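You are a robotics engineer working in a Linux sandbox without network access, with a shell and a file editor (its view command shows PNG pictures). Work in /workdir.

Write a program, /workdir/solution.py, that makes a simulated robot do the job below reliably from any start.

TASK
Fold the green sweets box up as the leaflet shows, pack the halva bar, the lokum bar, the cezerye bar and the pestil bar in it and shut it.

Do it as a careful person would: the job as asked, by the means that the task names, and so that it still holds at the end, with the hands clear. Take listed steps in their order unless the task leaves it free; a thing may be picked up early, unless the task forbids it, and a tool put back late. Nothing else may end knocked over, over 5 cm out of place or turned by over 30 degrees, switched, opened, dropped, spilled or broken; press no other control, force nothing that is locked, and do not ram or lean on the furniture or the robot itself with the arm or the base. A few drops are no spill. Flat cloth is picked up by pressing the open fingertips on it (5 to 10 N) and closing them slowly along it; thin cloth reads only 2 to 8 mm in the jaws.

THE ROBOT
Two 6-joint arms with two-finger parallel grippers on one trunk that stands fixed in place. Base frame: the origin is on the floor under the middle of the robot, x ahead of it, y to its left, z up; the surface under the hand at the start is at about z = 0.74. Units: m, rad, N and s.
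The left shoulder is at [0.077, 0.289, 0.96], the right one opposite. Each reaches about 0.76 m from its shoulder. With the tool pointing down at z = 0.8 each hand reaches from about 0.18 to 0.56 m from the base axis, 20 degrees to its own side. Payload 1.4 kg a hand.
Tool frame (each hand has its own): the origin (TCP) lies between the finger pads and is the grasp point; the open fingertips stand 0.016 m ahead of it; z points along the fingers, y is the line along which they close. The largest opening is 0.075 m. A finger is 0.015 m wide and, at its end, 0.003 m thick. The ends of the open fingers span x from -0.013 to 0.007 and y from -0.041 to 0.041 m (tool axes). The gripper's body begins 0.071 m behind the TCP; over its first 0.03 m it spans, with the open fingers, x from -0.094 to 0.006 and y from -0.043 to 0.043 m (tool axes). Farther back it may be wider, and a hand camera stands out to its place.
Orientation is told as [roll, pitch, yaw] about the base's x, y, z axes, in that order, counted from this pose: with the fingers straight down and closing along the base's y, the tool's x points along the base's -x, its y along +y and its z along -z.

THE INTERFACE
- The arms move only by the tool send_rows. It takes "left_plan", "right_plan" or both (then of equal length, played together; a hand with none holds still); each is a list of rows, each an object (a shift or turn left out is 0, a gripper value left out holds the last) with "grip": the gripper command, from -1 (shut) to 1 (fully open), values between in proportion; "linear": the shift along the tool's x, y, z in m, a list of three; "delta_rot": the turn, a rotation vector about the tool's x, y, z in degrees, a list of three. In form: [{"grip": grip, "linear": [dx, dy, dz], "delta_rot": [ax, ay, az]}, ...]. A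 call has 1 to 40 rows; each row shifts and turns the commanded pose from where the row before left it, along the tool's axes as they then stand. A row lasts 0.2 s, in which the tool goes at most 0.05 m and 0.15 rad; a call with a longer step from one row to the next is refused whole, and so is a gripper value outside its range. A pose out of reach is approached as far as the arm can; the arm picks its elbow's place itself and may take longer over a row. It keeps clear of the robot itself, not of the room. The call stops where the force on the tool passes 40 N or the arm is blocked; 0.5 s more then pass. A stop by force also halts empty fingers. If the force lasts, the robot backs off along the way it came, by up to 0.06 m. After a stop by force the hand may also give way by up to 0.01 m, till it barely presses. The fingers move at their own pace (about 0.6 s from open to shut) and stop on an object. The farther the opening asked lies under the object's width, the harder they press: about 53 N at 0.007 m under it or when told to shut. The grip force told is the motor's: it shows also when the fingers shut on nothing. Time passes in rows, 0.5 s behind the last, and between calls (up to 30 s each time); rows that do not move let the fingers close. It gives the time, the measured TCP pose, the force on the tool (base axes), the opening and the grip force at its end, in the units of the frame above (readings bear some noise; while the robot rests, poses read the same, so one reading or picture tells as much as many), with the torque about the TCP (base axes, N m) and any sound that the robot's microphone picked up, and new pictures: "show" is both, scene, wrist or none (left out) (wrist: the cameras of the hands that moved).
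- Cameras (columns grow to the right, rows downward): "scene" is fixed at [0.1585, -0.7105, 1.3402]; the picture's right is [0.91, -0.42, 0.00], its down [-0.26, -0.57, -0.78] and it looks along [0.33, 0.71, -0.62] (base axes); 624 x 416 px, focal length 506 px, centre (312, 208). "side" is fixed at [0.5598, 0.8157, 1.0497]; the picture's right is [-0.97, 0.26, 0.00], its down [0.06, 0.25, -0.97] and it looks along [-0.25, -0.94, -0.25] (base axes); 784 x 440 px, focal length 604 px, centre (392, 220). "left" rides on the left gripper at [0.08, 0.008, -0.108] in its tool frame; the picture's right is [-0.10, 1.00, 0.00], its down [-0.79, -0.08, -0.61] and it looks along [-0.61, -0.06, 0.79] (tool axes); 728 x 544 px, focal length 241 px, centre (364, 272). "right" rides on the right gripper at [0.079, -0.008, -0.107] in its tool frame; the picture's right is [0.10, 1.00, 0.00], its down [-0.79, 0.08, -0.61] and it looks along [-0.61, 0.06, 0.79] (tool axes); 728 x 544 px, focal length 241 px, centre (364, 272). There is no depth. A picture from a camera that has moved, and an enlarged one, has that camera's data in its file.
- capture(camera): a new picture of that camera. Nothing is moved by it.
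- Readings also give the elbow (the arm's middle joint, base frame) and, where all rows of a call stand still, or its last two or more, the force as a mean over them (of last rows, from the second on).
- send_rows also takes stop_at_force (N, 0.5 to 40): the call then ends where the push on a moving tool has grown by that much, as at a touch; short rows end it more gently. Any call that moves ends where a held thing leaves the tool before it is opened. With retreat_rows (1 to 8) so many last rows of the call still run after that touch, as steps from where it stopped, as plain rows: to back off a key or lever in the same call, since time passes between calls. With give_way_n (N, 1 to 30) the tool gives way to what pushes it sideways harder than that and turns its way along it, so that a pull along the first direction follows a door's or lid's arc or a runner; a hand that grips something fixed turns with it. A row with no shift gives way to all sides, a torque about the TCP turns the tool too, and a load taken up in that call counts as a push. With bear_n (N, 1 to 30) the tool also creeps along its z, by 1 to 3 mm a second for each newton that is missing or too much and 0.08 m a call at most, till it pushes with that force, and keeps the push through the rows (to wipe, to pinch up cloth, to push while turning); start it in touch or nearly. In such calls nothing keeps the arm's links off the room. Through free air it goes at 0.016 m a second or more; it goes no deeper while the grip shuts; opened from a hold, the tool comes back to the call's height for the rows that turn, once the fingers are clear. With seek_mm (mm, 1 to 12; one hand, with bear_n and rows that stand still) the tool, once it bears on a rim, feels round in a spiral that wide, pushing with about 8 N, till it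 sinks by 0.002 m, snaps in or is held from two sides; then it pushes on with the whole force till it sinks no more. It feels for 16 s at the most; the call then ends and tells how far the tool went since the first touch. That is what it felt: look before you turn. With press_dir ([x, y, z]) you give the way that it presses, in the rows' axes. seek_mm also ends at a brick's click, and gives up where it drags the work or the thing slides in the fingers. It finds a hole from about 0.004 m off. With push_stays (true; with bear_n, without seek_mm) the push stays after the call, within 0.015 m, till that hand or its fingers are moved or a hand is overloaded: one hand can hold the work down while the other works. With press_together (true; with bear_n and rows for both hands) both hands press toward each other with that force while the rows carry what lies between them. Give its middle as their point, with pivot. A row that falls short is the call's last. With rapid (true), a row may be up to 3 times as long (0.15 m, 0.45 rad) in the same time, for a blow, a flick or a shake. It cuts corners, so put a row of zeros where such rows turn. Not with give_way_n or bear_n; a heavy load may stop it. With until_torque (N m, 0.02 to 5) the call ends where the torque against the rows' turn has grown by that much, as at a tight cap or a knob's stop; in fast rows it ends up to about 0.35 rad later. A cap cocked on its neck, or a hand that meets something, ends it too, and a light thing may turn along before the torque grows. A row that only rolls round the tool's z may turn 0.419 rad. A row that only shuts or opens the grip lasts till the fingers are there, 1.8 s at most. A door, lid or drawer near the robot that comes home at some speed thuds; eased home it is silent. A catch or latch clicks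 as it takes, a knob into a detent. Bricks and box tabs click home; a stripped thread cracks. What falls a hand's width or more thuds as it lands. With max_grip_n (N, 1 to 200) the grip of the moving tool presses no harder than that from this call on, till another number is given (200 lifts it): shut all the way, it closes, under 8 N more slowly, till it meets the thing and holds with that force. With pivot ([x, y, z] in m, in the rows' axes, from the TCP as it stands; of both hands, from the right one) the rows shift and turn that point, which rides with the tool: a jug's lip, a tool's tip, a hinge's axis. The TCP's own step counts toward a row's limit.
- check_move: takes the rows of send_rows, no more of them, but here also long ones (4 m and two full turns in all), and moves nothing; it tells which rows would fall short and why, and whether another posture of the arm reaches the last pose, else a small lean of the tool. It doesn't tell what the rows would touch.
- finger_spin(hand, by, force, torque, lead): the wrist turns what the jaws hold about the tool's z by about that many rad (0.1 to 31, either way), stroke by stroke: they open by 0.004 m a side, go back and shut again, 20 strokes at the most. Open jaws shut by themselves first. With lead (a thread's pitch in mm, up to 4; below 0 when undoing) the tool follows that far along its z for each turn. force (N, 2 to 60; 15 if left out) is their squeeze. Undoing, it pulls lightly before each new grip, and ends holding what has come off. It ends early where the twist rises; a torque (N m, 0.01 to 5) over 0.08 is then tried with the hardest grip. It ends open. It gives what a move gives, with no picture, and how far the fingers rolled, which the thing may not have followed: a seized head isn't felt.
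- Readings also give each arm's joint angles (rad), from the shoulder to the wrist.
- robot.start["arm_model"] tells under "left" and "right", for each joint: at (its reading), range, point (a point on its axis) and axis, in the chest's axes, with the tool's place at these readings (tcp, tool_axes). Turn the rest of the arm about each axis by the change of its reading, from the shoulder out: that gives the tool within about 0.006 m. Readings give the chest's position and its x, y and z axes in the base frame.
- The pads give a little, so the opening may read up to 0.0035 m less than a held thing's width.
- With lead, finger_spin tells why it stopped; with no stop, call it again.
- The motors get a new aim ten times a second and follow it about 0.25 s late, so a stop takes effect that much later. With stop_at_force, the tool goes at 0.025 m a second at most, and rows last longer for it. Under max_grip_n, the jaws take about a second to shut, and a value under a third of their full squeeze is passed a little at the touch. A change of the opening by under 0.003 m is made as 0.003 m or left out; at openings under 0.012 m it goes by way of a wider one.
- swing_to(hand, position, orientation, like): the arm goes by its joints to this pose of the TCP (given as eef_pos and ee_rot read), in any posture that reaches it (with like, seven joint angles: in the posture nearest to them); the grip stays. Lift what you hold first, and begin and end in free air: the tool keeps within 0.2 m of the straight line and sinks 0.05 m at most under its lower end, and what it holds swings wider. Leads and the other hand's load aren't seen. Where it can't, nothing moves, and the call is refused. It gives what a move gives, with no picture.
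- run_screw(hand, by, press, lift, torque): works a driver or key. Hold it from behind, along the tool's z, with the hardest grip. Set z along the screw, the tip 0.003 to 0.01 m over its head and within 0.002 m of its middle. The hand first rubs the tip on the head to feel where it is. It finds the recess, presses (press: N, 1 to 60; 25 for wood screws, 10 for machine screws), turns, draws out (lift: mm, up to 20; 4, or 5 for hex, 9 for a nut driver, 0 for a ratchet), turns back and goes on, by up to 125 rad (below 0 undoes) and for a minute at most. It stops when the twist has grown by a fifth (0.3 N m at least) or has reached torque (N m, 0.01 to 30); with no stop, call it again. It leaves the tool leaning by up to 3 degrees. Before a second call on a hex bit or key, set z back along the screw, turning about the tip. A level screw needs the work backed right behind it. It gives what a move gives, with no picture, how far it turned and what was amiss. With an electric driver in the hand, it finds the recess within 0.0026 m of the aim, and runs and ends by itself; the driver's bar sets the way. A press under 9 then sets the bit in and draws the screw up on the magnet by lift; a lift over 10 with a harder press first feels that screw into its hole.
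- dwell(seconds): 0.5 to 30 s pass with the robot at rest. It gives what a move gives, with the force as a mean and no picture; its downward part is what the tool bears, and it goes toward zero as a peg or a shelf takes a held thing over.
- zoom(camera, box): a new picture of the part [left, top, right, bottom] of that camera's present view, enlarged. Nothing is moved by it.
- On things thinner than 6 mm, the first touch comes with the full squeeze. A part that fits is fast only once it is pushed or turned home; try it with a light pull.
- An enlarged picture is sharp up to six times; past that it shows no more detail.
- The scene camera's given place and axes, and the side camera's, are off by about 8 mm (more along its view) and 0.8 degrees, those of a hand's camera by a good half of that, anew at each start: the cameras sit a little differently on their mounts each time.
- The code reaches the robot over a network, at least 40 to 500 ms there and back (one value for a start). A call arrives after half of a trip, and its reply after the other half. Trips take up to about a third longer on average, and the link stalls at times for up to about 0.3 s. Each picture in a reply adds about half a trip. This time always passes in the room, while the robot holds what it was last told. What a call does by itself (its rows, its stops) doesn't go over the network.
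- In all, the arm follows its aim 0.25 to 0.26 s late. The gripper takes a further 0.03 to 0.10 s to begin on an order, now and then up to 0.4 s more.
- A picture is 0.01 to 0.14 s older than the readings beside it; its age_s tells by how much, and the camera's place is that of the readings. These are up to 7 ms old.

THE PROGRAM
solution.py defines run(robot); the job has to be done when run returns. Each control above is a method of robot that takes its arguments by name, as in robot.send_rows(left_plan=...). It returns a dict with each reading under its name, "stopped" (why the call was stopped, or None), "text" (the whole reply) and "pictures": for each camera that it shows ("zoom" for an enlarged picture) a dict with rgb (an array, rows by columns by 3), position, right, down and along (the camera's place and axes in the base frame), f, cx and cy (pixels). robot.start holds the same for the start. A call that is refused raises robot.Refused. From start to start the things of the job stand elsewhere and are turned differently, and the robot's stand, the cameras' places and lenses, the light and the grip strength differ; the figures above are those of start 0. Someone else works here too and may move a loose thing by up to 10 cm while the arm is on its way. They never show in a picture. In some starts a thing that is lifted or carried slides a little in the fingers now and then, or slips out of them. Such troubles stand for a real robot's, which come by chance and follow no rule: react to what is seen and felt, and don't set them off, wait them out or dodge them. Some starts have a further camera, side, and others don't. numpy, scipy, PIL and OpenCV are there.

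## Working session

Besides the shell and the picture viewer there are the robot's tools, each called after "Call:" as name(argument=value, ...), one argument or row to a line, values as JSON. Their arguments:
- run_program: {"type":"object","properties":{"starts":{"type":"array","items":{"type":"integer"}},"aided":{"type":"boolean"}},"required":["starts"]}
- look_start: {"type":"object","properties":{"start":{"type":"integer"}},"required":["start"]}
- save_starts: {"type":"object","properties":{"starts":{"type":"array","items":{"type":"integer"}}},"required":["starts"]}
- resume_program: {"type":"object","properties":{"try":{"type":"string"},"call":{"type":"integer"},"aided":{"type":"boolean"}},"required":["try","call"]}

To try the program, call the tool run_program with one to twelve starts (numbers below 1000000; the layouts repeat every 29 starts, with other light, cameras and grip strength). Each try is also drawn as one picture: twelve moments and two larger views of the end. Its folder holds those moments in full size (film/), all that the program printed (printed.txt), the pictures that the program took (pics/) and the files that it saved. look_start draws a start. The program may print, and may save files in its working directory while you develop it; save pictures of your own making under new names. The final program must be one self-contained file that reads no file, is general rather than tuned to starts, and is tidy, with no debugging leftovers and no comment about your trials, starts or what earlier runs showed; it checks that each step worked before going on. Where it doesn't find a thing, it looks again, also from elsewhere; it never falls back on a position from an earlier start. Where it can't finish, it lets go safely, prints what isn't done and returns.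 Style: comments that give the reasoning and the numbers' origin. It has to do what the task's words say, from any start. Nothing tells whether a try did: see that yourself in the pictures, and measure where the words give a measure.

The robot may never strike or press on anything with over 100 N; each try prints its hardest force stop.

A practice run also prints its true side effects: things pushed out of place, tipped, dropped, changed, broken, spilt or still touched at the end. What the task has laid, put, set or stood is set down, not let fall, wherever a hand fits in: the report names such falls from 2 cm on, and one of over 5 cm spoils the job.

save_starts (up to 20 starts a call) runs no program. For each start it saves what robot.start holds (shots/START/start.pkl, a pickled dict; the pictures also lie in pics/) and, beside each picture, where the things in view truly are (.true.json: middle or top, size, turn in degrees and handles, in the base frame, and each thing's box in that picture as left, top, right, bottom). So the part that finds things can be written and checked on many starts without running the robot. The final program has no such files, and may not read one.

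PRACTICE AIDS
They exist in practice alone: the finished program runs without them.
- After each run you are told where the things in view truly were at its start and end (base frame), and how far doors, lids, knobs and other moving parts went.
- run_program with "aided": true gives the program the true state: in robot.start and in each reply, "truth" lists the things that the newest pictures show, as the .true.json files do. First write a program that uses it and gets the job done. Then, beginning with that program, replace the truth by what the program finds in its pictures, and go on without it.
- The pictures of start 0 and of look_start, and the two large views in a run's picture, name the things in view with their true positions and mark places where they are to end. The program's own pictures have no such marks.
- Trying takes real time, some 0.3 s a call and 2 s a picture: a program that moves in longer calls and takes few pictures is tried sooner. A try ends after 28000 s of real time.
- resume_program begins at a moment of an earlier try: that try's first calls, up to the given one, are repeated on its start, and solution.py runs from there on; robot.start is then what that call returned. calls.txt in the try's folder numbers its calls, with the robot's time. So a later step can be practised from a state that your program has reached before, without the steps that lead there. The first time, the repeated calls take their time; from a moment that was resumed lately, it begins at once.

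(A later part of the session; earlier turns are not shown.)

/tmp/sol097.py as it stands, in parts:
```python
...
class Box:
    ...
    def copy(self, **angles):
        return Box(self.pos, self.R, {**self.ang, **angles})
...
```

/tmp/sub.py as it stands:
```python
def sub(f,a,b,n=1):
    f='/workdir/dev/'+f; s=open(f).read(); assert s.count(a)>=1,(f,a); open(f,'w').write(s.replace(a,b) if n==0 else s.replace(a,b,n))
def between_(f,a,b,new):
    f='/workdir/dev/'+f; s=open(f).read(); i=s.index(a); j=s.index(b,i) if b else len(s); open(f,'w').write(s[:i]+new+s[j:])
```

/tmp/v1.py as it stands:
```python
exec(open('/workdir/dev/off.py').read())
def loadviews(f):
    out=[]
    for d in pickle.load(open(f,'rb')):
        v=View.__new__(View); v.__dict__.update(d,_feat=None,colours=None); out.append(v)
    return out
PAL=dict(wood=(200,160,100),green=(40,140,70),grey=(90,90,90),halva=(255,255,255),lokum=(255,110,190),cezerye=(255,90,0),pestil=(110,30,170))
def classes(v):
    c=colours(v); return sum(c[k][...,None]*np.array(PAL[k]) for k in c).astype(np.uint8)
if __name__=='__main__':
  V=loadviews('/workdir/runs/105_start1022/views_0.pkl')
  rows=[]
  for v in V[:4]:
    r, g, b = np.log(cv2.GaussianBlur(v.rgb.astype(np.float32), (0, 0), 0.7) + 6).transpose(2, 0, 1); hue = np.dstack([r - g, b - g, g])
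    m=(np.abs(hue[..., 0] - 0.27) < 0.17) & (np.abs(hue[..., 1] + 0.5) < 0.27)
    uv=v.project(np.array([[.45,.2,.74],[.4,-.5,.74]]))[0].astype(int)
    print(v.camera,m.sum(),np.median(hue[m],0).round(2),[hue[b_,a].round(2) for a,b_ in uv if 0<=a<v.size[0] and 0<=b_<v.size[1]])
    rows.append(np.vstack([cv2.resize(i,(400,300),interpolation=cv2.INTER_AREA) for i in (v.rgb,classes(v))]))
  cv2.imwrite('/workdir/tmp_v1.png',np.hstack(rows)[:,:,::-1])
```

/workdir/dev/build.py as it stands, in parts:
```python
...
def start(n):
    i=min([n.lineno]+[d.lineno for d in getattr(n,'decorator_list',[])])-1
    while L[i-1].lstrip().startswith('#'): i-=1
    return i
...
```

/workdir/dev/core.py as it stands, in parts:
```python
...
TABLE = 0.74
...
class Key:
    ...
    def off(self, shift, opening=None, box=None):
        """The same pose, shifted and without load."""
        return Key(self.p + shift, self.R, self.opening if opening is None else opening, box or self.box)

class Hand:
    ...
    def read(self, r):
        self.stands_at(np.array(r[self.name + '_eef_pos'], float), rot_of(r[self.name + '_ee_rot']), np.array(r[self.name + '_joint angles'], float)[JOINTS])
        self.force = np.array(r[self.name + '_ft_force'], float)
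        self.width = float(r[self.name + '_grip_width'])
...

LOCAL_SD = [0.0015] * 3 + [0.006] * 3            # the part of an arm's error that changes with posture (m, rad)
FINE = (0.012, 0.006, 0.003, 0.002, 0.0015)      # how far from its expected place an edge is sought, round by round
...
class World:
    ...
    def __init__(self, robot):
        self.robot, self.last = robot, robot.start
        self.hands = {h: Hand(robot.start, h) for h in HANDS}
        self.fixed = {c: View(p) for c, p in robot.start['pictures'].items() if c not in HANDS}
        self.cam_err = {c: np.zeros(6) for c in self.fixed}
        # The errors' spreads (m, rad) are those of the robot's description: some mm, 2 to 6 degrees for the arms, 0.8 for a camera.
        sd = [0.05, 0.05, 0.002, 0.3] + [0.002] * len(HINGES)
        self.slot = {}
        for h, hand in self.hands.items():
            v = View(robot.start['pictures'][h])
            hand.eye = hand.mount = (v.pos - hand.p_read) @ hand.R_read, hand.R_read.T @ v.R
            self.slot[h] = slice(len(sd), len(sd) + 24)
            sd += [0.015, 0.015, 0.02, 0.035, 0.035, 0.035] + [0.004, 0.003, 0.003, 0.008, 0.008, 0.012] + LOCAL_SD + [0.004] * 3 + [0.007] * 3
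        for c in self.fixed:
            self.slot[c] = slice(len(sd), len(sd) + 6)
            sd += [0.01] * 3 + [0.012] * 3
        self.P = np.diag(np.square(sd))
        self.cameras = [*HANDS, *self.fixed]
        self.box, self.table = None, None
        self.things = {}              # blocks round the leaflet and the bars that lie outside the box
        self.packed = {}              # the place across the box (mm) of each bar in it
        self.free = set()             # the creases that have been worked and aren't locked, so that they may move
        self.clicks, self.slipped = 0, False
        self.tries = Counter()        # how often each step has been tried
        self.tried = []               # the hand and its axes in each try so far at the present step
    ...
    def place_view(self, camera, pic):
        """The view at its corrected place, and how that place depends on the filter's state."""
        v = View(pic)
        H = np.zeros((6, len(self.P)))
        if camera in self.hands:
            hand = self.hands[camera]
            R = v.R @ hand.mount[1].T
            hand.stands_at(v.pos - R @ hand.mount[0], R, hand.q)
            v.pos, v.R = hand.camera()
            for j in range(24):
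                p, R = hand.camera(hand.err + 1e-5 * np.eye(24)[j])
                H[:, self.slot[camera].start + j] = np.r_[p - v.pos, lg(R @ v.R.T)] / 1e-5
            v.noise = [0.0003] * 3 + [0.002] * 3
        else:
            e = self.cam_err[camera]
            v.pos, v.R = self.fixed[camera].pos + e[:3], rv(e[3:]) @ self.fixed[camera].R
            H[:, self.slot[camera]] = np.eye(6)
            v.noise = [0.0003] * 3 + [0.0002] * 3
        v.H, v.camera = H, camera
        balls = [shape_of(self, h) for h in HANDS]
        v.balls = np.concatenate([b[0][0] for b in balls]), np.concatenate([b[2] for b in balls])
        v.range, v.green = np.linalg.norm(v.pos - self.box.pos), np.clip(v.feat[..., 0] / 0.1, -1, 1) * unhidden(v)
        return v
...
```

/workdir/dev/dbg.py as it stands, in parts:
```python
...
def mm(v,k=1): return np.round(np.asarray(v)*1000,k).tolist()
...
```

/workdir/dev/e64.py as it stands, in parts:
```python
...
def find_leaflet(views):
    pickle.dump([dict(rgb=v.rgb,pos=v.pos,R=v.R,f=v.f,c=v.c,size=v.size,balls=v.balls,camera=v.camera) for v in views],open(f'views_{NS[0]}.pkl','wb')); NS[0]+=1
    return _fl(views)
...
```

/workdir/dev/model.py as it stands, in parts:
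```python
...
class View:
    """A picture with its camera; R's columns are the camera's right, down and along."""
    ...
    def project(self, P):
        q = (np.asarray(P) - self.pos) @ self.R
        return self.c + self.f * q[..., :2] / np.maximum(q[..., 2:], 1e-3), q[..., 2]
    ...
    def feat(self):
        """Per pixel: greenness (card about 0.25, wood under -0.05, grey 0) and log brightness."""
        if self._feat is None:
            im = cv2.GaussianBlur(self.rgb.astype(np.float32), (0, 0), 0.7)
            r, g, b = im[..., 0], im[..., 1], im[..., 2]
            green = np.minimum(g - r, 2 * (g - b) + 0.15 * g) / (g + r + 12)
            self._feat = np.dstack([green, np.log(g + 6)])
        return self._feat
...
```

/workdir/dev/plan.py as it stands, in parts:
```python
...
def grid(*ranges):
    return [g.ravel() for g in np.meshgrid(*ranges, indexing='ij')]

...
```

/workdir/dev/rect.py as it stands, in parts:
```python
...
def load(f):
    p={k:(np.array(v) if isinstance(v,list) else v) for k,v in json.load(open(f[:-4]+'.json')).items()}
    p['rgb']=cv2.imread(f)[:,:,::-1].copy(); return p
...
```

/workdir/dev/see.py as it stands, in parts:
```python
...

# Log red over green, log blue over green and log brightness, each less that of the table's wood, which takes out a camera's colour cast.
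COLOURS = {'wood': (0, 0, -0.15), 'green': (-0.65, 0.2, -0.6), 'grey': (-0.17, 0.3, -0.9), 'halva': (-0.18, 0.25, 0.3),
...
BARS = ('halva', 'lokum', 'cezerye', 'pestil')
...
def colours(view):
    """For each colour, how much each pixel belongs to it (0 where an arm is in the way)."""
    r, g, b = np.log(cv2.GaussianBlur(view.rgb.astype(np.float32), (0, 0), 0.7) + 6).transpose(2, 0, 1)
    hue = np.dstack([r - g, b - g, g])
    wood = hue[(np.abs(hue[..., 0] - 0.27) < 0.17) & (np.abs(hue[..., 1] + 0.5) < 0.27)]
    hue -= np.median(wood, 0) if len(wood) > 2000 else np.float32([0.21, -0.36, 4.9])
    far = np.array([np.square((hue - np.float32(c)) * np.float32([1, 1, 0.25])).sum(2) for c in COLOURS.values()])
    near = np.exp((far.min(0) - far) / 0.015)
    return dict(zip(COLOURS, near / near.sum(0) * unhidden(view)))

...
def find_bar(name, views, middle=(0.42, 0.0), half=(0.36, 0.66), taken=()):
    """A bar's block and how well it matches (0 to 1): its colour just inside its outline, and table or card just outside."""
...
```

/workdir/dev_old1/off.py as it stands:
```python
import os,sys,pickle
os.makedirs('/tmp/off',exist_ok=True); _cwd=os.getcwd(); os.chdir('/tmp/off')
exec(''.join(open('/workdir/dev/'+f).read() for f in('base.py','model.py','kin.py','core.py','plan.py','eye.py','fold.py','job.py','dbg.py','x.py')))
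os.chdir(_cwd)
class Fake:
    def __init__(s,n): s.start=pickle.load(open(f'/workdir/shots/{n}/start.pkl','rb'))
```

```bash
cd /workdir && cat dev/model.py | sed -n 95,204p; cat dev/dbg.py dev/x.py
```

```text
    def at(self, x, y, z=0.0, panel='base'):
        """Base-frame place of a point given in mm in the flat blank's axes, riding on a panel."""
        Rs, ts = self.frames()
        i = NAMES.index(panel)
        return ts[i] + Rs[i] @ (np.array([x, y, z]) / 1000)
    def local(self, P):
        return (np.asarray(P) - self.pos) @ self.R * 1000

def first_hit(frames, eye, rays):
    """For rays from eye: the parameter and the panel of the nearest hit (inf and -1 for none)."""
    best, who = np.full(len(rays), np.inf), np.full(len(rays), -1)
    for i, (R, t) in enumerate(zip(*frames)):
        o, d = (eye - t) @ R, rays @ R
        with np.errstate(divide='ignore', invalid='ignore'):
            s = np.nan_to_num(-o[2] / d[:, 2], nan=-1, posinf=-1, neginf=-1)
        ij = np.clip((o[:2] + s[:, None] * d[:, :2] + [0.16, 0.2]) * 2000 + 0.5, 0, [639, 999]).astype(int)
        hit = (LABELS[ij[:, 1], ij[:, 0]] == i) & (s > 0) & (s < best)
        best[hit], who[hit] = s[hit], i
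    return best, who

class View:
    """A picture with its camera; R's columns are the camera's right, down and along."""
    def __init__(self, pic):
        self.rgb = np.asarray(pic['rgb'])
        self.pos = np.array(pic['position'], float)
        self.R = Rotation.from_matrix(np.array([pic['right'], pic['down'], pic['along']], float).T).as_matrix()
        self.f, self.c = float(pic['f']), np.array([pic['cx'], pic['cy']], float) - 0.5
        self.size = np.array(self.rgb.shape[1::-1])
        self._feat, self.colours, self.balls = None, None, (np.zeros((0, 3)), np.zeros(0))
    def hidden(self, P):
        """Whether an arm is in the way of each point."""
        c, r = self.balls[0] - self.pos, self.balls[1] + 0.003
        far = np.linalg.norm(c, axis=1) > r + 0.03
        c, r, d = c[far], r[far], np.linalg.norm(P - self.pos, axis=1, keepdims=True)
        along = (P - self.pos) / d @ c.T
        return np.any((along > 0) & (along < d) & (np.sum(c * c, 1) - along ** 2 < r * r), 1)
    def project(self, P):
        q = (np.asarray(P) - self.pos) @ self.R
        return self.c + self.f * q[..., :2] / np.maximum(q[..., 2:], 1e-3), q[..., 2]
    def rays(self, uv):
        uv = np.asarray(uv, float)
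        return np.concatenate([(uv - self.c) / self.f, np.ones(uv.shape[:-1] + (1,))], -1) @ self.R.T
    @property
    def feat(self):
        """Per pixel: greenness (card about 0.25, wood under -0.05, grey 0) and log brightness."""
        if self._feat is None:
            im = cv2.GaussianBlur(self.rgb.astype(np.float32), (0, 0), 0.7)
            r, g, b = im[..., 0], im[..., 1], im[..., 2]
            green = np.minimum(g - r, 2 * (g - b) + 0.15 * g) / (g + r + 12)
            self._feat = np.dstack([green, np.log(g + 6)])
        return self._feat
    def sample(self, uv):
        uv = uv.astype(np.float32)
        return cv2.remap(self.feat, uv[..., 0], uv[..., 1], cv2.INTER_LINEAR, borderMode=cv2.BORDER_REPLICATE)

def visible_edges(view, frames, k=np.arange(len(E_PANEL)), variants=None):
    """The outline samples k that the view can see past the panels at `frames`, each on the card's face that looks
    at the camera. With `variants`, a list of frames, the samples are taken on each of these."""
    Rs, ts = map(np.array, zip(*(variants or [frames])))
    variant, k = np.repeat(np.arange(len(Rs)), len(k)), np.tile(k, len(Rs))
    panel, outward, cut = E_PANEL[k], E_OUT[k], E_OTHER[k] < 0
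    R, t = Rs[variant, panel], ts[variant, panel]
    ray = t + apply(R, E_POINT[k]) - view.pos
    ray /= np.linalg.norm(ray, axis=1, keepdims=True)
    facing = -np.sum(R[:, :, 2] * ray, 1)
    flat = E_POINT[k] + np.sign(facing)[:, None] * [0, 0, CARD / 2]
    P, outward = t + apply(R, flat), apply(R, outward)
    uv, depth = view.project(P)
    tan = view.project(P + 0.001 * apply(R, E_TAN[k]))[0] - uv
    normal = np.c_[tan[:, 1], -tan[:, 0]] / (np.linalg.norm(tan, axis=1, keepdims=True) + 1e-9)
    normal *= np.sign(np.sum(normal * (view.project(P + 0.001 * outward)[0] - uv), 1))[:, None]
    ok = (depth > 0.03) & (np.abs(facing) > 0.1) & np.all((uv > 3) & (uv < view.size - 4), 1)
    # A crease counts only where it is a silhouette: its two panels show opposite faces.
    ok &= cut | (facing * np.sum(Rs[variant, E_OTHER[k], :, 2] * ray, 1) > 0)
    s, who = first_hit(frames, view.pos, (P - 0.0015 * outward - view.pos)[ok])
    ok[ok] = ((s > 0.995) | (who == panel[ok])) & ~view.hidden(P[ok])
    uv, normal, px_per_m = uv[ok], normal[ok], view.f / depth[ok]
    behind = first_hit(frames, view.pos, view.rays(uv + normal * (0.0022 * px_per_m)[:, None]))[1]
    # Where the cut side of the card shows, it is a brown line even against green.
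    cut_shows = (cut * np.maximum(0, -np.sum(outward * ray, 1)))[ok] * CARD * px_per_m
    return dict(k=k[ok], variant=variant[ok], flat=flat[ok], uv=uv, normal=normal, scale=px_per_m, behind=behind, cut=cut_shows)

def find_edges(view, e, reach):
    """Along each sample's normal, the nearest clear end of the green face within reach (m)."""
    n = len(e['k'])
    if n == 0:
        return np.zeros(0), np.zeros(0)
    half = np.maximum(reach * e['scale'], 3.0)
    N = int(np.clip(half.max(), 6, 60))
    step = np.maximum(half / N, 0.5)
    s = np.arange(-N - 3, N + 4)[None] * step[:, None]
    uv = e['uv'][:, None] + s[..., None] * e['normal'][:, None]
    tan = np.c_[-e['normal'][:, 1], e['normal'][:, 0]][:, None] * np.maximum(1, 0.0007 * e['scale'])[:, None, None]
    F = (view.sample(uv) + view.sample(uv + tan) + view.sample(uv - tan)) / 3
    g, lum = F[..., 0], F[..., 1]
    inner, outer = (g[:, 1:-5] + g[:, :-6]) / 2, np.minimum(g[:, 5:-1], g[:, 6:])
    drop = (g[:, 1:-5] + g[:, 2:-4] - g[:, 4:-2] - g[:, 5:-1]) / 2
    shade = np.abs(lum[:, 1:-5] + lum[:, 2:-4] - lum[:, 4:-2] - lum[:, 5:-1]) / 2
    on_green = ((e['behind'] >= 0) & (e['cut'] < 1.0))[:, None]
    score = np.where(on_green, np.maximum(drop, 0.4 * shade * (outer > 0.1)), drop) * (inner > 0.1)
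    s = s[:, 3:-3]
    score *= (np.abs(s) <= half[:, None]) & np.all((uv > 0) & (uv < view.size - 1), 2)[:, 3:-3]
    peak = np.zeros_like(score, bool)
    peak[:, 1:-1] = (score[:, 1:-1] >= score[:, :-2]) & (score[:, 1:-1] > score[:, 2:]) & (score[:, 1:-1] > 0.04)
    j = np.clip(np.argmax(peak * np.minimum(score, 0.15) * (1.2 - np.abs(s) / half[:, None]), 1), 1, score.shape[1] - 2)
    i = np.arange(n)
    a, b, c = score[i, j - 1], score[i, j], score[i, j + 1]
    offset = s[i, j] + step * np.clip(0.5 * (a - c) / np.minimum(a - 2 * b + c, -1e-6), -0.5, 0.5)
    return offset, peak[i, j] * np.minimum(1, b / 0.12)

import time, pickle
Rot=Rotation
TRUE={'front wall':'front','wall top':'top','inner wall':'inner','back wall':'back','lid':'lid','lid flap':'flap','left side':'side-','right side':'side+','left front ear':'fear-','right front ear':'fear+','left back ear':'bear-','right back ear':'bear+','left lid wing':'wing-','right lid wing':'wing+'}
def true_box(truth,prev=None):
    T={t['name']:t for t in truth}
    b=T['green sweets box']; ang=dict(prev.ang) if prev else {}
    for n,t in T.items():
        if n[17:] in TRUE: ang[TRUE[n[17:]]]=t['now']
    B=Box([*b['centre'][:2],0.7415],Rz(b['yaw']),ang); B.tilt=b.get('tilt'); B.z=b['centre'][2]
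    B.known=[TRUE[n[17:]] for n in T if n[17:] in TRUE]
    return B
def draw(box,view,name=None,extra=None,up=1):
    im=cv2.resize(view.rgb[:,:,::-1].copy(),None,fx=up,fy=up,interpolation=cv2.INTER_CUBIC)
    e=visible_edges(view,box.frames())
    off,w=find_edges(view,e,0.002)
    for uv,ww,o,sc in zip(e['uv'],w,off,e['scale']):
        cv2.circle(im,tuple(np.round(((uv+0.5)*up-0.5)*16).astype(int).tolist()),16,(0,255,255) if ww>0 and abs(o)<max(1,0.001*sc) else (0,0,255),-1,cv2.LINE_AA,4)
    for P in (extra if extra is not None else []):
        uv=view.project(P)[0]; cv2.circle(im,tuple(np.round(((uv+0.5)*up-0.5)*16).astype(int).tolist()),32,(255,0,255),-1,cv2.LINE_AA,4)
    if name: cv2.imwrite(name,im)
    return im
def loadpic(f):
    import json
    p=json.load(open(f[:-4]+'.json')); p['rgb']=cv2.imread(f)[:,:,::-1].copy(); return p
LOG=open('log.txt','w')
def note(*a):
    print(*a,file=LOG,flush=True)
def mm(v,k=1): return np.round(np.asarray(v)*1000,k).tolist()
np.set_printoptions(suppress=True,linewidth=200)
class Counted:
    """dev: counts calls, keeps the truth of the last pictures"""
    def __init__(s,r,n=0): s.r,s.n,s.start,s.Refused,s.replies=r,n,r.start,r.Refused,[]
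    def __getattr__(s,k):
        def f(**kw):
            s.n+=1; r=getattr(s.r,k)(**kw)
            s.latest=r
            if k=='capture': s.replies=s.replies[-5:]+[(s.n,kw['camera'],r)]
            return r
        return f
def freeze(W):
    d={k:v for k,v in W.__dict__.items() if k not in('robot','hands','fixed','box','last','play')}; d['rng']=RNG.bit_generator.state
    d['box']=(W.box.pos,W.box.R,W.box.ang); d['fixed']={c:(v.pos,v.R,v.f,v.c,v.size) for c,v in W.fixed.items()}
    d['hands']={h:{**H.__dict__,'chain':H.chain.__dict__} for h,H in W.hands.items()}
    return copy.deepcopy(d)
def thaw(d,robot=None):
    d=copy.deepcopy(d)
    def mk(cls,dd):
        o=cls.__new__(cls); o.__dict__.update(dd); return o
    W=mk(World,d); W.robot=robot; W.last=getattr(robot,'start',None); W.box=Box(*d['box'])
    W.fixed={c:mk(View,dict(pos=v[0],R=v[1],f=v[2],c=v[3],size=v[4],_feat=None)) for c,v in d['fixed'].items()}
    W.hands={h:mk(Hand,{'extra':np.zeros(3),**H,'chain':mk(Chain,H['chain'])}) for h,H in d['hands'].items()}
    W.cameras=[*HANDS,*W.fixed]; W.__dict__.update({**dict(free=set(),clicks=0,packed={},tries=Counter(),tried=[],slipped=False),**W.__dict__})
    return W
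def save(W,tag):
    pickle.dump((freeze(W),W.robot.n),open(f'state_{W.robot.n:04d}.pkl','wb')); note('STEP',tag,'call',W.robot.n,'t',round(W.last['t']),'real',round(time.time()-T0),'cpu',round(time.process_time()))
T0=time.time()
def begun(W,name):
    if W.robot: save(W,f'{name} #{W.tries[name]}')
    if W.robot and time.time()-T0>LIMIT[0]: raise Trouble('real time')
LIMIT=[4800]
def peek(W):
    if not W.robot: return
    T=known_truth([W.robot.capture(camera=c) for c in W.fixed])
    if T is not None: note('  PEEK',W.robot.n,' '.join(f'{k} {T.ang[k]:.0f}' for k in HINGES if k in T.known and k[1:4]!='ear'),T.tilt)
TR=open('trace.pkl','wb')
_took=World.took
def took(W,r):
    _took(W,r); T=known_truth([r])
    pickle.dump(dict(n=W.robot.n,t=r['t'],box=(W.box.pos,W.box.R),true=None if T is None else (T.pos,T.R,{k:T.ang[k] for k in T.known},T.tilt),
        hands={h:dict(pose=H.true(),aim=H.true(H.aim),push=H.push,width=H.width,force=H.force,grip=r[h+'_grip_force']) for h,H in W.hands.items()}),TR); TR.flush()
    return r
World.took=took
def load(robot,path):
    d,n=pickle.load(open(path,'rb'))
    if 'rng' in d: RNG.bit_generator.state=d['rng']
    return thaw(d,Counted(robot,n))
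def known_truth(replies):
    T=None; kn=set()
    for r in replies:
        if 'truth' in r:
            try: T=true_box(r['truth'],T); kn|=set(T.known)
            except KeyError: pass
    if T is not None: T.known=kn
    return T
_look=look
def look(W,cameras,tries=({},)):
    pickle.dump((freeze(W),list(cameras),list(tries)),open(f'look_{W.robot.n+1:04d}.pkl','wb'))
    return _look(W,cameras,tries)
def looked(W,views,best):
    rs=W.robot.replies[-len(views):]; T=known_truth([r[2] for r in rs]); b=W.box
    head='look',rs[0][0],''.join(v.camera[0] for v in views),f'{best.good.sum()}/{best.seen.sum()}'
    if T is None: note(*head,mm(b.pos,0),round(b.yaw),' '.join(f'{k} {v:.0f}' for k,v in b.ang.items() if abs(v)>1.5 and len(views)>1))
    else:
        note(*head,'off',mm(b.pos-T.pos,0),round((b.yaw-T.yaw+180)%360-180),' '.join(f'{k} {b.ang[k]:.0f}/{T.ang[k]:.0f}' for k in HINGES if k in T.known and abs(b.ang[k]-T.ang[k])>3))
        pickle.dump((T.pos,T.R,{k:T.ang[k] for k in T.known}),open(f'true_{rs[0][0]:04d}.pkl','wb'))
NS=[0]; TRACE=[0]; BRIEF=[0]
def trace(W,h,keys,every=1,**options):
    H=W.hands[h]
    for n in range(0,len(keys),every):
        ok=_move(W,h,keys[n:n+every],**options); G=W.last[h+'_grip_force']
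        r=W.robot.zoom(camera=h,box=[164,120,564,420]); cv2.imwrite(f's_{NS[0]:03d}.png',r['pictures']['zoom']['rgb'][:,:,::-1]); NS[0]+=1
        T=known_truth([r]); p,R=H.true(); pa,Ra=H.true(H.aim)
        tips=[np.round(W.box.local(p+R@(TIP+[0,s*H.width/2,0])),1).tolist() for s in(-1,1)]
        if NS[0]%TRACE[0]==0: note(' s',NS[0]-1,h[0],*np.round(tips).tolist()[:1+(H.width>0.002)],f'w{H.width*1000:.0f}','lag',np.round((pa+Ra@TIP-p-R@TIP)@W.box.R*1000).tolist(),'P',np.round(H.push[:3]@W.box.R).tolist(),
             '' if T is None else ' '.join(f'{k} {T.ang[k]:.0f}' for k in HINGES if k in T.known and abs(T.ang[k]-W.box.ang[k])>2)+f' {mm((T.pos-W.box.pos)[:2]@W.box.R[:2,:2],0)} {T.tilt}')
        if not ok and not W.slipped: break
    return ok
_move=move
def move(W,h,keys,**options):
    return trace(W,h,keys,**options) if TRACE[0] else _move(W,h,keys,**options)
def run(robot):
    try: run2(robot)
    except Exception:
        import traceback; note(''.join(l for l in traceback.format_exc().splitlines(True) if '^^' not in l)[-700:])
```

Call:
save_starts(
  starts=[2020,2021,2022,2023,2024,2025,2026,2027,2028,2029,2030,2031,2032,2033,2034,2035,2036,2037,2038,2039],
)

```text
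shots/2020: start.pkl, pics/000_scene.true.json, pics/000_right.true.json, pics/000_left.true.json, pics/000_side.true.json
shots/2021: start.pkl, pics/000_scene.true.json, pics/000_right.true.json, pics/000_left.true.json, pics/000_side.true.json
shots/2022: start.pkl, pics/000_scene.true.json, pics/000_right.true.json, pics/000_left.true.json, pics/000_side.true.json
shots/2023: start.pkl, pics/000_scene.true.json, pics/000_right.true.json, pics/000_left.true.json, pics/000_side.true.json
shots/2024: start.pkl, pics/000_scene.true.json, pics/000_right.true.json, pics/000_left.true.json, pics/000_side.true.json
shots/2025: start.pkl, pics/000_scene.true.json, pics/000_right.true.json, pics/000_left.true.json, pics/000_side.true.json
shots/2026: start.pkl, pics/000_scene.true.json, pics/000_right.true.json, pics/000_left.true.json, pics/000_side.true.json
shots/2027: start.pkl, pics/000_scene.true.json, pics/000_right.true.json, pics/000_left.true.json, pics/000_side.true.json
shots/2028: start.pkl, pics/000_scene.true.json, pics/000_right.true.json, pics/000_left.true.json, pics/000_side.true.json
shots/2029: start.pkl, pics/000_scene.true.json, pics/000_right.true.json, pics/000_left.true.json, pics/000_side.true.json
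shots/2030: start.pkl, pics/000_scene.true.json, pics/000_right.true.json, pics/000_left.true.json, pics/000_side.true.json
shots/2031: start.pkl, pics/000_scene.true.json, pics/000_right.true.json, pics/000_left.true.json, pics/000_side.true.json
shots/2032: start.pkl, pics/000_scene.true.json, pics/000_right.true.json, pics/000_left.true.json, pics/000_side.true.json
shots/2033: start.pkl, pics/000_scene.true.json, pics/000_right.true.json, pics/000_left.true.json, pics/000_side.true.json
shots/2034: start.pkl, pics/000_scene.true.json, pics/000_right.true.json, pics/000_left.true.json, pics/000_side.true.json
shots/2035: start.pkl, pics/000_scene.true.json, pics/000_right.true.json, pics/000_left.true.json, pics/000_side.true.json
shots/2036: start.pkl, pics/000_scene.true.json, pics/000_right.true.json, pics/000_left.true.json, pics/000_side.true.json
shots/2037: start.pkl, pics/000_scene.true.json, pics/000_right.true.json, pics/000_left.true.json, pics/000_side.true.json
shots/2038: start.pkl, pics/000_scene.true.json, pics/000_right.true.json, pics/000_left.true.json, pics/000_side.true.json
shots/2039: start.pkl, pics/000_scene.true.json, pics/000_right.true.json, pics/000_left.true.json, pics/000_side.true.json
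```

```bash
cd /workdir/dev && cat > /tmp/v2.py <<'E'
exec(open('/workdir/dev/off.py').read())
def hue_of(v):
    r, g, b = np.log(cv2.GaussianBlur(v.rgb.astype(np.float32), (0, 0), 0.7) + 6).transpose(2, 0, 1); return np.dstack([r - g, b - g, g])
A=[]
for n in sorted(int(x) for x in os.listdir('/workdir/shots')):
    st=pickle.load(open(f'/workdir/shots/{n}/start.pkl','rb')); out=[]
    for c,p in st['pictures'].items():
        v=View(p); hue=hue_of(v)
        m=(np.abs(hue[..., 0] - 0.27) < 0.17) & (np.abs(hue[..., 1] + 0.5) < 0.27)
        old=np.median(hue[m],0) if m.sum()>2000 else np.array([.21,-.36,4.9])
        P=np.stack(np.meshgrid(np.arange(.22,.6,.005),np.arange(-.45,.45,.005),[TABLE]),-1).reshape(-1,3)
        uv,d=v.project(P); ok=(d>0)&np.all((uv>0)&(uv<v.size-1),1); uv=uv[ok].astype(int)
        H=hue[uv[:,1],uv[:,0]]; H=H[(v.feat[uv[:,1],uv[:,0],0]<0.04)&(H[:,0]-H[:,1]>0.15)]
        new=np.median(H,0)
        gr=v.feat[...,0]; green=np.median(gr[gr>0.08]); woodg=np.median(gr[uv[:,1],uv[:,0]][gr[uv[:,1],uv[:,0]]<0.04])
        A.append([*new,green,woodg])
        if np.abs((new-old)[:2]).max()>0.03: out.append(f'{c} n{len(H)} m{m.sum()} old {old.round(2)} new {new.round(2)}')
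    if out: print(n,*out)
A=np.array(A); print(np.percentile(A,[0,1,5,50,95,99,100],axis=0).round(2), A.std(0).round(3), len(A))
E
python3 /tmp/v2.py
```

```text
0 side n8592 m97284 old [ 0.17 -0.33  4.95] new [ 0.14 -0.23  5.1 ]
1 side n7705 m97908 old [ 0.16 -0.35  5.17] new [ 0.13 -0.28  5.18]
7 scene n7276 m68071 old [ 0.25 -0.39  4.94] new [ 0.23 -0.33  4.87]
8 side n9945 m68254 old [ 0.2  -0.33  4.92] new [ 0.18 -0.26  4.91]
9 right n7621 m157816 old [ 0.18 -0.33  5.03] new [ 0.19 -0.37  5.02]
10 side n8053 m97256 old [ 0.18 -0.28  5.12] new [ 0.16 -0.25  5.14]
11 scene n8827 m77933 old [ 0.24 -0.36  4.89] new [ 0.22 -0.31  4.88] left n9979 m94339 old [ 0.23 -0.37  4.88] new [ 0.23 -0.34  4.65] side n9704 m88574 old [ 0.25 -0.38  4.86] new [ 0.21 -0.27  4.85]
13 scene n7404 m82730 old [ 0.18 -0.39  5.03] new [ 0.17 -0.35  5.02]
15 scene n8588 m34397 old [ 0.2  -0.38  4.94] new [ 0.19 -0.33  4.95] side n9591 m90114 old [ 0.22 -0.4   4.91] new [ 0.2  -0.36  4.92]
16 scene n7484 m70115 old [ 0.19 -0.32  5.01] new [ 0.18 -0.28  4.88]
18 scene n9382 m96669 old [ 0.24 -0.35  5.05] new [ 0.23 -0.3   5.  ] side n8138 m66636 old [ 0.12 -0.35  5.08] new [ 0.1  -0.28  5.1 ]
19 scene n6876 m82282 old [ 0.22 -0.37  4.84] new [ 0.21 -0.32  4.89]
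20 side n7671 m80996 old [ 0.17 -0.35  4.8 ] new [ 0.16 -0.3   4.91]
21 scene n8709 m97931 old [ 0.18 -0.35  5.07] new [ 0.16 -0.29  5.1 ]
22 scene n8555 m68798 old [ 0.19 -0.32  4.82] new [ 0.18 -0.28  4.81] side n9468 m92271 old [ 0.23 -0.37  4.88] new [ 0.23 -0.34  4.85]
23 side n9047 m67914 old [ 0.23 -0.42  4.92] new [ 0.22 -0.38  4.93]
26 scene n9454 m112007 old [ 0.24 -0.38  5.01] new [ 0.22 -0.32  5.03]
27 side n9128 m87210 old [ 0.17 -0.3   4.97] new [ 0.15 -0.24  4.94]
28 scene n6226 m73047 old [ 0.22 -0.38  5.04] new [ 0.17 -0.23  5.  ]
1022 scene n6831 m65799 old [ 0.18 -0.33  5.05] new [ 0.17 -0.3   5.08] left n7566 m456 old [ 0.21 -0.36  4.9 ] new [ 0.19 -0.16  5.  ]
2001 scene n9783 m69774 old [ 0.27 -0.43  4.8 ] new [ 0.26 -0.39  4.74] side n8720 m121520 old [ 0.23 -0.37  4.79] new [ 0.18 -0.29  4.9 ]
2002 scene n7827 m89686 old [ 0.21 -0.38  4.86] new [ 0.2  -0.34  4.86] side n7379 m45032 old [ 0.2  -0.37  4.8 ] new [ 0.2  -0.33  4.76]
2004 scene n8952 m84392 old [ 0.14 -0.34  5.1 ] new [ 0.14 -0.3   5.11]
2008 scene n7582 m78880 old [ 0.23 -0.42  4.99] new [ 0.21 -0.39  5.01]
2009 side n10480 m84148 old [ 0.23 -0.35  5.05] new [ 0.21 -0.3   5.02]
2010 right n7643 m167092 old [ 0.19 -0.32  4.88] new [ 0.2  -0.36  4.92]
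2011 side n8274 m123732 old [ 0.2  -0.35  4.85] new [ 0.19 -0.29  4.92]
2012 scene n8394 m83378 old [ 0.21 -0.35  4.93] new [ 0.2  -0.32  4.96]
2015 side n9060 m82762 old [ 0.2  -0.32  4.83] new [ 0.19 -0.28  4.82]
2016 scene n8864 m80077 old [ 0.21 -0.31  4.89] new [ 0.19 -0.27  4.95]
2017 side n9506 m100776 old [ 0.27 -0.43  5.02] new [ 0.26 -0.38  5.02]
2019 scene n8566 m70187 old [ 0.21 -0.42  4.83] new [ 0.19 -0.33  4.67] side n8229 m111631 old [ 0.23 -0.42  4.72] new [ 0.21 -0.39  4.7 ]
2020 scene n7529 m73265 old [ 0.19 -0.34  5.02] new [ 0.18 -0.31  5.05]
2022 scene n9123 m80513 old [ 0.22 -0.37  4.91] new [ 0.21 -0.34  4.84]
2023 scene n7267 m69763 old [ 0.16 -0.3   5.02] new [ 0.15 -0.27  5.  ]
2024 side n9533 m86539 old [ 0.27 -0.43  4.99] new [ 0.26 -0.39  5.03]
2026 side n9111 m90988 old [ 0.19 -0.36  5.05] new [ 0.18 -0.32  5.03]
2028 scene n8972 m78463 old [ 0.19 -0.35  5.03] new [ 0.18 -0.3   5.06] side n8932 m7550 old [ 0.21 -0.41  4.84] new [ 0.18 -0.14  4.91]
2029 scene n7776 m60929 old [ 0.18 -0.37  4.85] new [ 0.17 -0.31  4.71]
2030 side n8917 m135338 old [ 0.23 -0.38  4.88] new [ 0.21 -0.31  4.95]
2031 side n9299 m107835 old [ 0.23 -0.38  4.92] new [ 0.22 -0.31  4.93]
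2033 side n10636 m81075 old [ 0.28 -0.41  4.94] new [ 0.27 -0.38  4.91]
2034 side n8559 m89593 old [ 0.21 -0.37  4.86] new [ 0.18 -0.3   4.9 ]
2037 scene n8828 m71425 old [ 0.22 -0.42  5.04] new [ 0.21 -0.38  5.04] side n8628 m79419 old [ 0.22 -0.43  5.08] new [ 0.2  -0.39  5.15]
2038 scene n10326 m84366 old [ 0.22 -0.35  4.84] new [ 0.21 -0.31  4.79] side n11436 m30371 old [ 0.26 -0.37  4.99] new [ 0.25 -0.31  4.98]
2039 right n8324 m174640 old [ 0.25 -0.34  4.94] new [ 0.26 -0.38  5.01]
[[ 0.09 -0.47  4.53  0.12 -0.16]
 [ 0.13 -0.42  4.62  0.15 -0.14]
 [ 0.16 -0.41  4.7   0.16 -0.14]
 [ 0.21 -0.35  4.91  0.19 -0.1 ]
 [ 0.27 -0.28  5.1   0.21 -0.08]
 [ 0.29 -0.23  5.14  0.22 -0.06]
 [ 0.32 -0.14  5.19  0.25 -0.04]] [0.035 0.044 0.117 0.017 0.018] 276
```

```bash
cd /workdir && python3 -c "
import cv2,numpy as np
ims=[cv2.resize(cv2.imread(f),(480,340),interpolation=cv2.INTER_AREA) for f in ('shots/1022/pics/000_left.png','shots/1022/pics/000_right.png','shots/2028/pics/000_side.png')]
cv2.imwrite('tmp_v2.png',np.hstack(ims))"
```

```text
(no output)
```

View /workdir/tmp_v2.png

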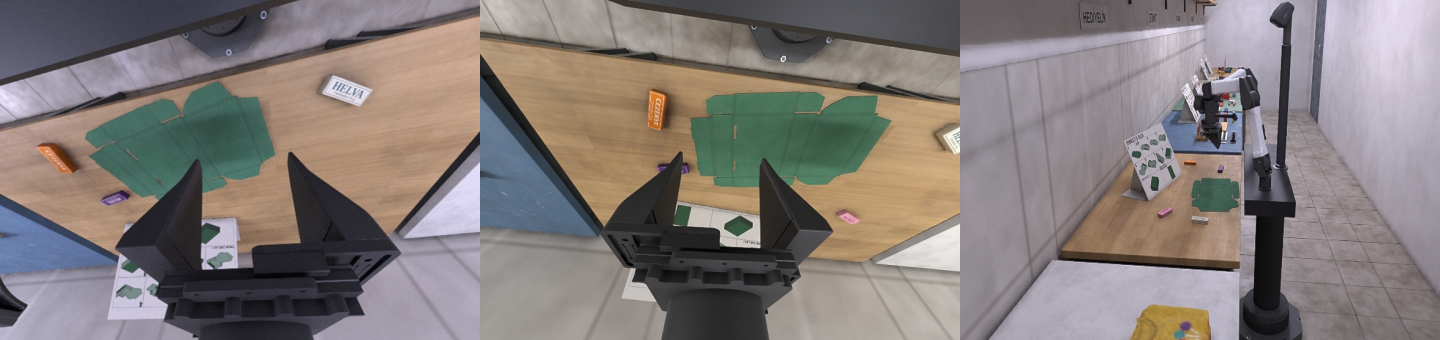

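```bash
cd /workdir/dev && cp -r /workdir/dev /workdir/dev_old_0103 && python3 - <<'E'
exec(open('/tmp/sub.py').read())
sub('core.py','''LOCAL_SD = [0.0015]''','''WOOD = np.float32([0.21, 0, -0.36])      # the table's usual red, green and blue over its green, as logarithms
def white_balance(view):
    """Gains for red, green and blue that take out a camera's colour cast. The commonest warm colour on the table is its wood."""
    uv = view.project(np.transpose(grid(np.arange(0.22, 0.65, 0.005), np.arange(-0.5, 0.5, 0.005), [TABLE])))[0]
    u, v = uv[np.all((uv > 0) & (uv < view.size - 1), 1)].astype(int).T
    hue = np.log(cv2.GaussianBlur(view.rgb.astype(np.float32), (0, 0), 1.5)[v, u] + 6)
    hue -= hue[:, 1:2].copy()
    hue = np.r_[[WOOD], hue[(hue[:, 0] > 0.02) & (hue[:, 0] - hue[:, 2] > 0.25)]]
    alike = max((np.linalg.norm(hue - colour, axis=1) < 0.07 for colour in hue[::20]), key=np.sum)
    return np.exp(WOOD - hue[alike].mean(0))

LOCAL_SD = [0.0015]''')
sub('core.py','''        self.cam_err = {c: np.zeros(6) for c in self.fixed}
''','''        self.cam_err = {c: np.zeros(6) for c in self.fixed}
        self.gains = {c: white_balance(View(p)) for c, p in robot.start['pictures'].items()}
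''')
sub('core.py','''        v = View(pic)
        H = np.zeros((6, len(self.P)))''','''        v = View({**pic, 'rgb': pic['rgb'] * self.gains[camera]})
        H = np.zeros((6, len(self.P)))''')
sub('see.py',"# Log red over green, log blue over green and log brightness, each less that of the table's wood, which takes out a camera's colour cast.","# Log red over green, log blue over green and log brightness, each less that of the table's wood.")
sub('see.py',"np.float32([0.21, -0.36, 4.9])","np.float32([WOOD[0], WOOD[2], 4.9])")
sub('dbg.py',"dict(free=set(),","dict(gains=defaultdict(lambda:np.float32(1)),free=set(),") if "dict(free=set()," in open('dbg.py').read() else sub('x.py',"dict(free=set(),","dict(gains=dict.fromkeys(('left','right','scene','side'),np.float32(1)),free=set(),")
E
grep -n "gains" *.py | head; grep -n "def grid" -A3 base.py
cat > /tmp/v3.py <<'E'
exec(open('/workdir/dev/off.py').read())
def hue_of(v):
    r, g, b = np.log(cv2.GaussianBlur(v.rgb.astype(np.float32), (0, 0), 0.7) + 6).transpose(2, 0, 1); return np.dstack([r - g, b - g, g])
A=[]
for n in sorted(int(x) for x in os.listdir('/workdir/shots')):
    st=pickle.load(open(f'/workdir/shots/{n}/start.pkl','rb')); out=[]
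    for c,p in st['pictures'].items():
      for cast in ([1,1,1],[1,1,.78],[1.2,1,1],[.85,1,1])[:1+3*(n%7==0)]:
        rgb=np.clip(p['rgb']*np.float32(cast),0,255).astype(np.uint8)
        g=white_balance(View({**p,'rgb':rgb})); v=View({**p,'rgb':rgb*g}); hue=hue_of(v)
        m=(np.abs(hue[..., 0] - 0.27) < 0.17) & (np.abs(hue[..., 1] + 0.5) < 0.27)
        old=np.median(hue[m],0)
        gr=v.feat[...,0]; green=np.median(gr[gr>0.08])
        A.append([*old,green])
        if np.abs(old[:2]-[.21,-.36]).max()>0.04 or (cast==[1,1,1] and np.abs(np.log(g)).max()>0.1): out.append(f'{c} {cast} {g.round(2)} {old.round(2)} {green:.2f} {v.rgb.dtype}')
    if out: print(n,*out)
A=np.array(A); print(np.percentile(A,[0,1,5,50,95,99,100],axis=0).round(2), A.std(0).round(3), len(A))
E
python3 /tmp/v3.py
```

```text
core.py:114:        """A move against next to no force shows how far each joint trails its command."""
core.py:182:        self.gains = {c: white_balance(View(p)) for c, p in robot.start['pictures'].items()}
core.py:266:        v = View({**pic, 'rgb': pic['rgb'] * self.gains[camera]})
fold.py:327:    come `back`. While the panel is low the finger's shank carries its edge by friction, pressing against it with `carry`."""
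fold.py:454:                # inner wall is let back until it is level, squeezed by its edge against its creases, and turned down.
job.py:352:    def lid_against(total, force, most=7):
job.py:364:        lid_against(total, key.push[:3] @ W.box.R[:, 1], 5)
job.py:374:        lid_against(173, key.push[:3] @ W.box.R[:, 1], 11)
job.py:377:        lid_against(total, 0)
model.py:173:    # Where the cut side of the card shows, it is a brown line even against green.
0 side [1, 1, 1] [1.07 1.   0.88] [ 0.22 -0.4   4.95] 0.16 float32 side [1, 1, 0.78] [1.07 1.   1.13] [ 0.22 -0.41  4.95] 0.16 float32 side [1.2, 1, 1] [0.91 1.   0.88] [ 0.24 -0.4   4.95] 0.16 float32
7 scene [1, 1, 0.78] [0.97 1.   1.27] [ 0.22 -0.4   4.94] 0.18 float32 side [1, 1, 0.78] [0.99 1.   1.25] [ 0.22 -0.4   4.93] 0.18 float32
10 side [1, 1, 1] [1.05 1.   0.9 ] [ 0.22 -0.38  5.12] 0.18 float32
11 side [1, 1, 1] [0.98 1.   0.97] [ 0.23 -0.41  4.86] 0.17 float32
17 side [1, 1, 1] [1.01 1.   0.9 ] [ 0.21 -0.36  4.89] 0.18 float32
18 side [1, 1, 1] [1.11 1.   0.93] [ 0.22 -0.4   5.08] 0.18 float32
21 scene [1, 1, 1] [1.05 1.   0.95] [ 0.22 -0.4   5.07] 0.18 float32 scene [1, 1, 0.78] [1.05 1.   1.2 ] [ 0.22 -0.41  5.06] 0.18 float32 scene [1.2, 1, 1] [0.88 1.   0.95] [ 0.23 -0.4   5.07] 0.18 float32 right [0.85, 1, 1] [1.2  1.   0.99] [ 0.16 -0.33  5.09] 0.21 float32
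27 scene [1, 1, 1] [1.12 1.   0.89] [ 0.21 -0.36  4.93] 0.20 float32
28 scene [1, 1, 0.78] [1.17 1.   0.95] [ 0.22 -0.41  5.01] 0.12 float32
1022 left [1, 1, 1] [1.02 1.   0.82] [ 0.2  -0.34  5.01] 0.19 float32 left [0.85, 1, 1] [1.17 1.   0.86] [ 0.18 -0.3   5.01] 0.21 float32
2001 side [1, 1, 1] [1.03 1.   0.92] [ 0.25 -0.43  4.77] 0.17 float32
2002 scene [1, 1, 0.78] [1.   1.   1.27] [ 0.22 -0.4   4.86] 0.19 float32
2008 side [1, 1, 1] [0.91 1.   1.12] [ 0.22 -0.38  4.98] 0.18 float32
2016 scene [1, 1, 0.78] [1.02 1.   1.16] [ 0.22 -0.41  4.89] 0.18 float32
2024 scene [1, 1, 1] [0.88 1.   1.14] [ 0.22 -0.38  4.96] 0.18 float32
2028 side [1, 1, 1] [1.02 1.   0.82] [ 0.23 -0.39  4.84] 0.17 float32
2030 side [1, 1, 1] [1.02 1.   0.92] [ 0.24 -0.41  4.82] 0.16 float32 side [1, 1, 0.78] [1.02 1.   1.16] [ 0.24 -0.42  4.81] 0.16 float32 side [1.2, 1, 1] [0.86 1.   0.92] [ 0.25 -0.42  4.82] 0.16 float32 side [0.85, 1, 1] [1.18 1.   0.94] [ 0.23 -0.41  4.84] 0.17 float32
2037 scene [1, 1, 0.78] [0.99 1.   1.32] [ 0.22 -0.4   5.04] 0.18 float32 side [1, 1, 0.78] [1.01 1.   1.32] [ 0.22 -0.41  5.09] 0.17 float32
[[ 0.16 -0.43  4.5   0.11]
 [ 0.18 -0.41  4.67  0.16]
 [ 0.2  -0.4   4.76  0.18]
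 [ 0.21 -0.36  4.94  0.19]
 [ 0.22 -0.34  5.09  0.2 ]
 [ 0.24 -0.33  5.17  0.21]
 [ 0.25 -0.3   5.21  0.21]] [0.01  0.02  0.108 0.009] 420
```

```bash
cd /workdir/dev && python3 - <<'E'
exec(open('/tmp/sub.py').read())
sub('core.py','''    hue = np.r_[[WOOD], hue[(hue[:, 0] > 0.02) & (hue[:, 0] - hue[:, 2] > 0.25)]]
    alike = max((np.linalg.norm(hue - colour, axis=1) < 0.07 for colour in hue[::20]), key=np.sum)
''','''    hue = np.r_[[WOOD], hue[(hue[:, 0] > 0.02) & (hue[:, 0] - hue[:, 2] > 0.2)]]
    alike = max((np.linalg.norm(hue - colour, axis=1) < 0.07 for colour in hue[::20]), key=lambda m: m @ (hue[:, 0] - hue[:, 2] - 0.2))
''')
E
python3 /tmp/v3.py | tail -8
cat > /tmp/v4.py <<'E'
__name__='x'
exec(open('/tmp/v1.py').read())
st=pickle.load(open('/workdir/shots/1022/start.pkl','rb'))
G={c:white_balance(View(p)) for c,p in st['pictures'].items()}
for k in range(3):
    V=loadviews(f'/workdir/runs/105_start1022/views_{k}.pkl')
    for v in V: v.rgb=v.rgb*G[v.camera]
    taken=[]
    for n in sorted(BARS,key=lambda n:n=='halva'):
        b,m=find_bar(n,V,taken=taken); taken.append(b[0]); print(k,n,mm(b[0][:2],0),round(float(m),2))
    l,m=find_leaflet(V); print(mm(l[0][:2],0),m)
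E
python3 /tmp/v4.py
```

```text
2037 scene [1, 1, 0.78] [0.99 1.   1.32] [ 0.22 -0.4   5.04] 0.18 float32 side [1, 1, 0.78] [1.01 1.   1.32] [ 0.22 -0.41  5.09] 0.17 float32
[[ 0.16 -0.41  4.5   0.16]
 [ 0.18 -0.4   4.67  0.17]
 [ 0.2  -0.39  4.76  0.18]
 [ 0.21 -0.36  4.94  0.19]
 [ 0.22 -0.34  5.09  0.2 ]
 [ 0.23 -0.33  5.17  0.21]
 [ 0.24 -0.32  5.21  0.21]] [0.009 0.019 0.108 0.007] 420
0 lokum [639.0, 201.0] 0.73
0 cezerye [328.0, -429.0] 0.71
0 pestil [497.0, -406.0] 0.61
0 halva [304.0, 226.0] 0.71
[747.0, -286.0] 0.476805
1 lokum [641.0, 204.0] 0.68
1 cezerye [318.0, -418.0] 0.65
1 pestil [497.0, -404.0] 0.6
1 halva [304.0, 229.0] 0.76
[747.0, -284.0] 0.5217431
2 lokum [638.0, 202.0] 0.66
2 cezerye [324.0, -429.0] 0.61
2 pestil [497.0, -403.0] 0.65
2 halva [303.0, 227.0] 0.63
[748.0, -283.0] 0.43675056
```

```bash
cd /workdir && ls runs | sed 's/_start.*//' | sort -n | uniq -c | awk '$1>3' | tail -8; cat dev/sum.py | head -40; cat dev/tk.py; cat dev/res.py dev/e63.py
```

```text
     12 093
      8 094
      7 095
      7 096
     12 097
     12 100
     12 101
     12 104
import sys,glob,re
for d in sorted(glob.glob(f'/workdir/runs/{sys.argv[1]}_start*'),key=lambda d:int(d.split('start')[1])):
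    L=open(d+'/log.txt').read(); P=open(d+'/printed.txt').read().strip().split('\n')[-1]
    try: T={k:v for k,v in eval(P).items() if v>1}
    except Exception: T=P
    print(d.split('/')[-1],'SAB' if 'SABOTAGE' in L else '','DONE' if 'DONE' in L else re.findall('GIVE UP.*|Traceback',L),T,re.findall(r'STEP end call (\d+) t (\d+) real (\d+)',L),re.findall(r'PEEK \d+(.*)',L)[-1:])
import pickle,numpy as np,re,sys
d,k=sys.argv[1],sys.argv[2]; f=open(f'/workdir/runs/{d}/trace.pkl','rb'); R=[]
while True:
    try: R.append(pickle.load(f))
    except EOFError: break
TIP=np.array([0,0,0.016]); L=open(f'/workdir/runs/{d}/log.txt').read()
m=re.search(rf'STEP shut #{k}.*?READY (\w+).*?tucked lag.*?PEEK (\d+)',L,re.S); h,n=m[1],int(m[2]); g='left' if h=='right' else 'right'
def s(v): return ','.join(str(int(round(x))) for x in v)
last=None
for r in R:
    if n-int(sys.argv[3])<=r['n']<=n+int(sys.argv[4]):
        bp,bR=r['box']; T=r['true']; o=[]
        for a in h,g:
            H=r['hands'][a]; p,Q=H['pose']; pa,Qa=H['aim']; o+=[s(((p+Q@TIP-bp)@bR*1000)[1:]),'lag',s(((pa+Qa@TIP-p-Q@TIP)@bR*1000)[1:]),'P',s((H['push'][:3]@bR)[1:]),'|']
        t=' '.join(f'{T[2][c]:.0f}' if c in T[2] else '?' for c in('back','lid','flap'))+' dy '+s(((bp-T[0])@bR*1000)[1:2]) if T else ''
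        if t!=last: print(r['n'],*o,t)
        last=t
def resumed(robot,cands):
    """the saved state whose robot time is that of this start"""
    for d,n in cands:
        m=re.search(rf'call {n} t (\d+)',open(f'/workdir/runs/{d}/log.txt').read())
        if abs(int(m[1])-robot.start['t'])<8: return d,load(robot,f'/workdir/runs/{d}/state_{n:04d}.pkl')
def go(W,until=None,most=30):
    global begun
    b0=begun; n=[0]
    def begun(W,name):
        n[0]+=1
        if until and re.match(until,name) or n[0]>most: raise Trouble('enough')
        b0(W,name)
    try: work(W); note('DONE')
    except Trouble as e: note('GIVE UP',e)
    begun=b0
class Weak(dict):
    n=0
    def __getitem__(s,k):
        v=dict.__getitem__(s,k)
        if k=='press':
            s.n+=1
            if s.n==1: return [v[-1].off(0.001*UP).plus(-3*UP),v[-1]]+v[3:]
        return v
_parts=Stroke.parts
Stroke.parts=lambda s,b,i: Weak(_parts(s,b,i))
def run2(robot):
    d,W=resumed(robot,[('101_start108',605)])
    go(W,'seat|flap|wing|bear',1)
```

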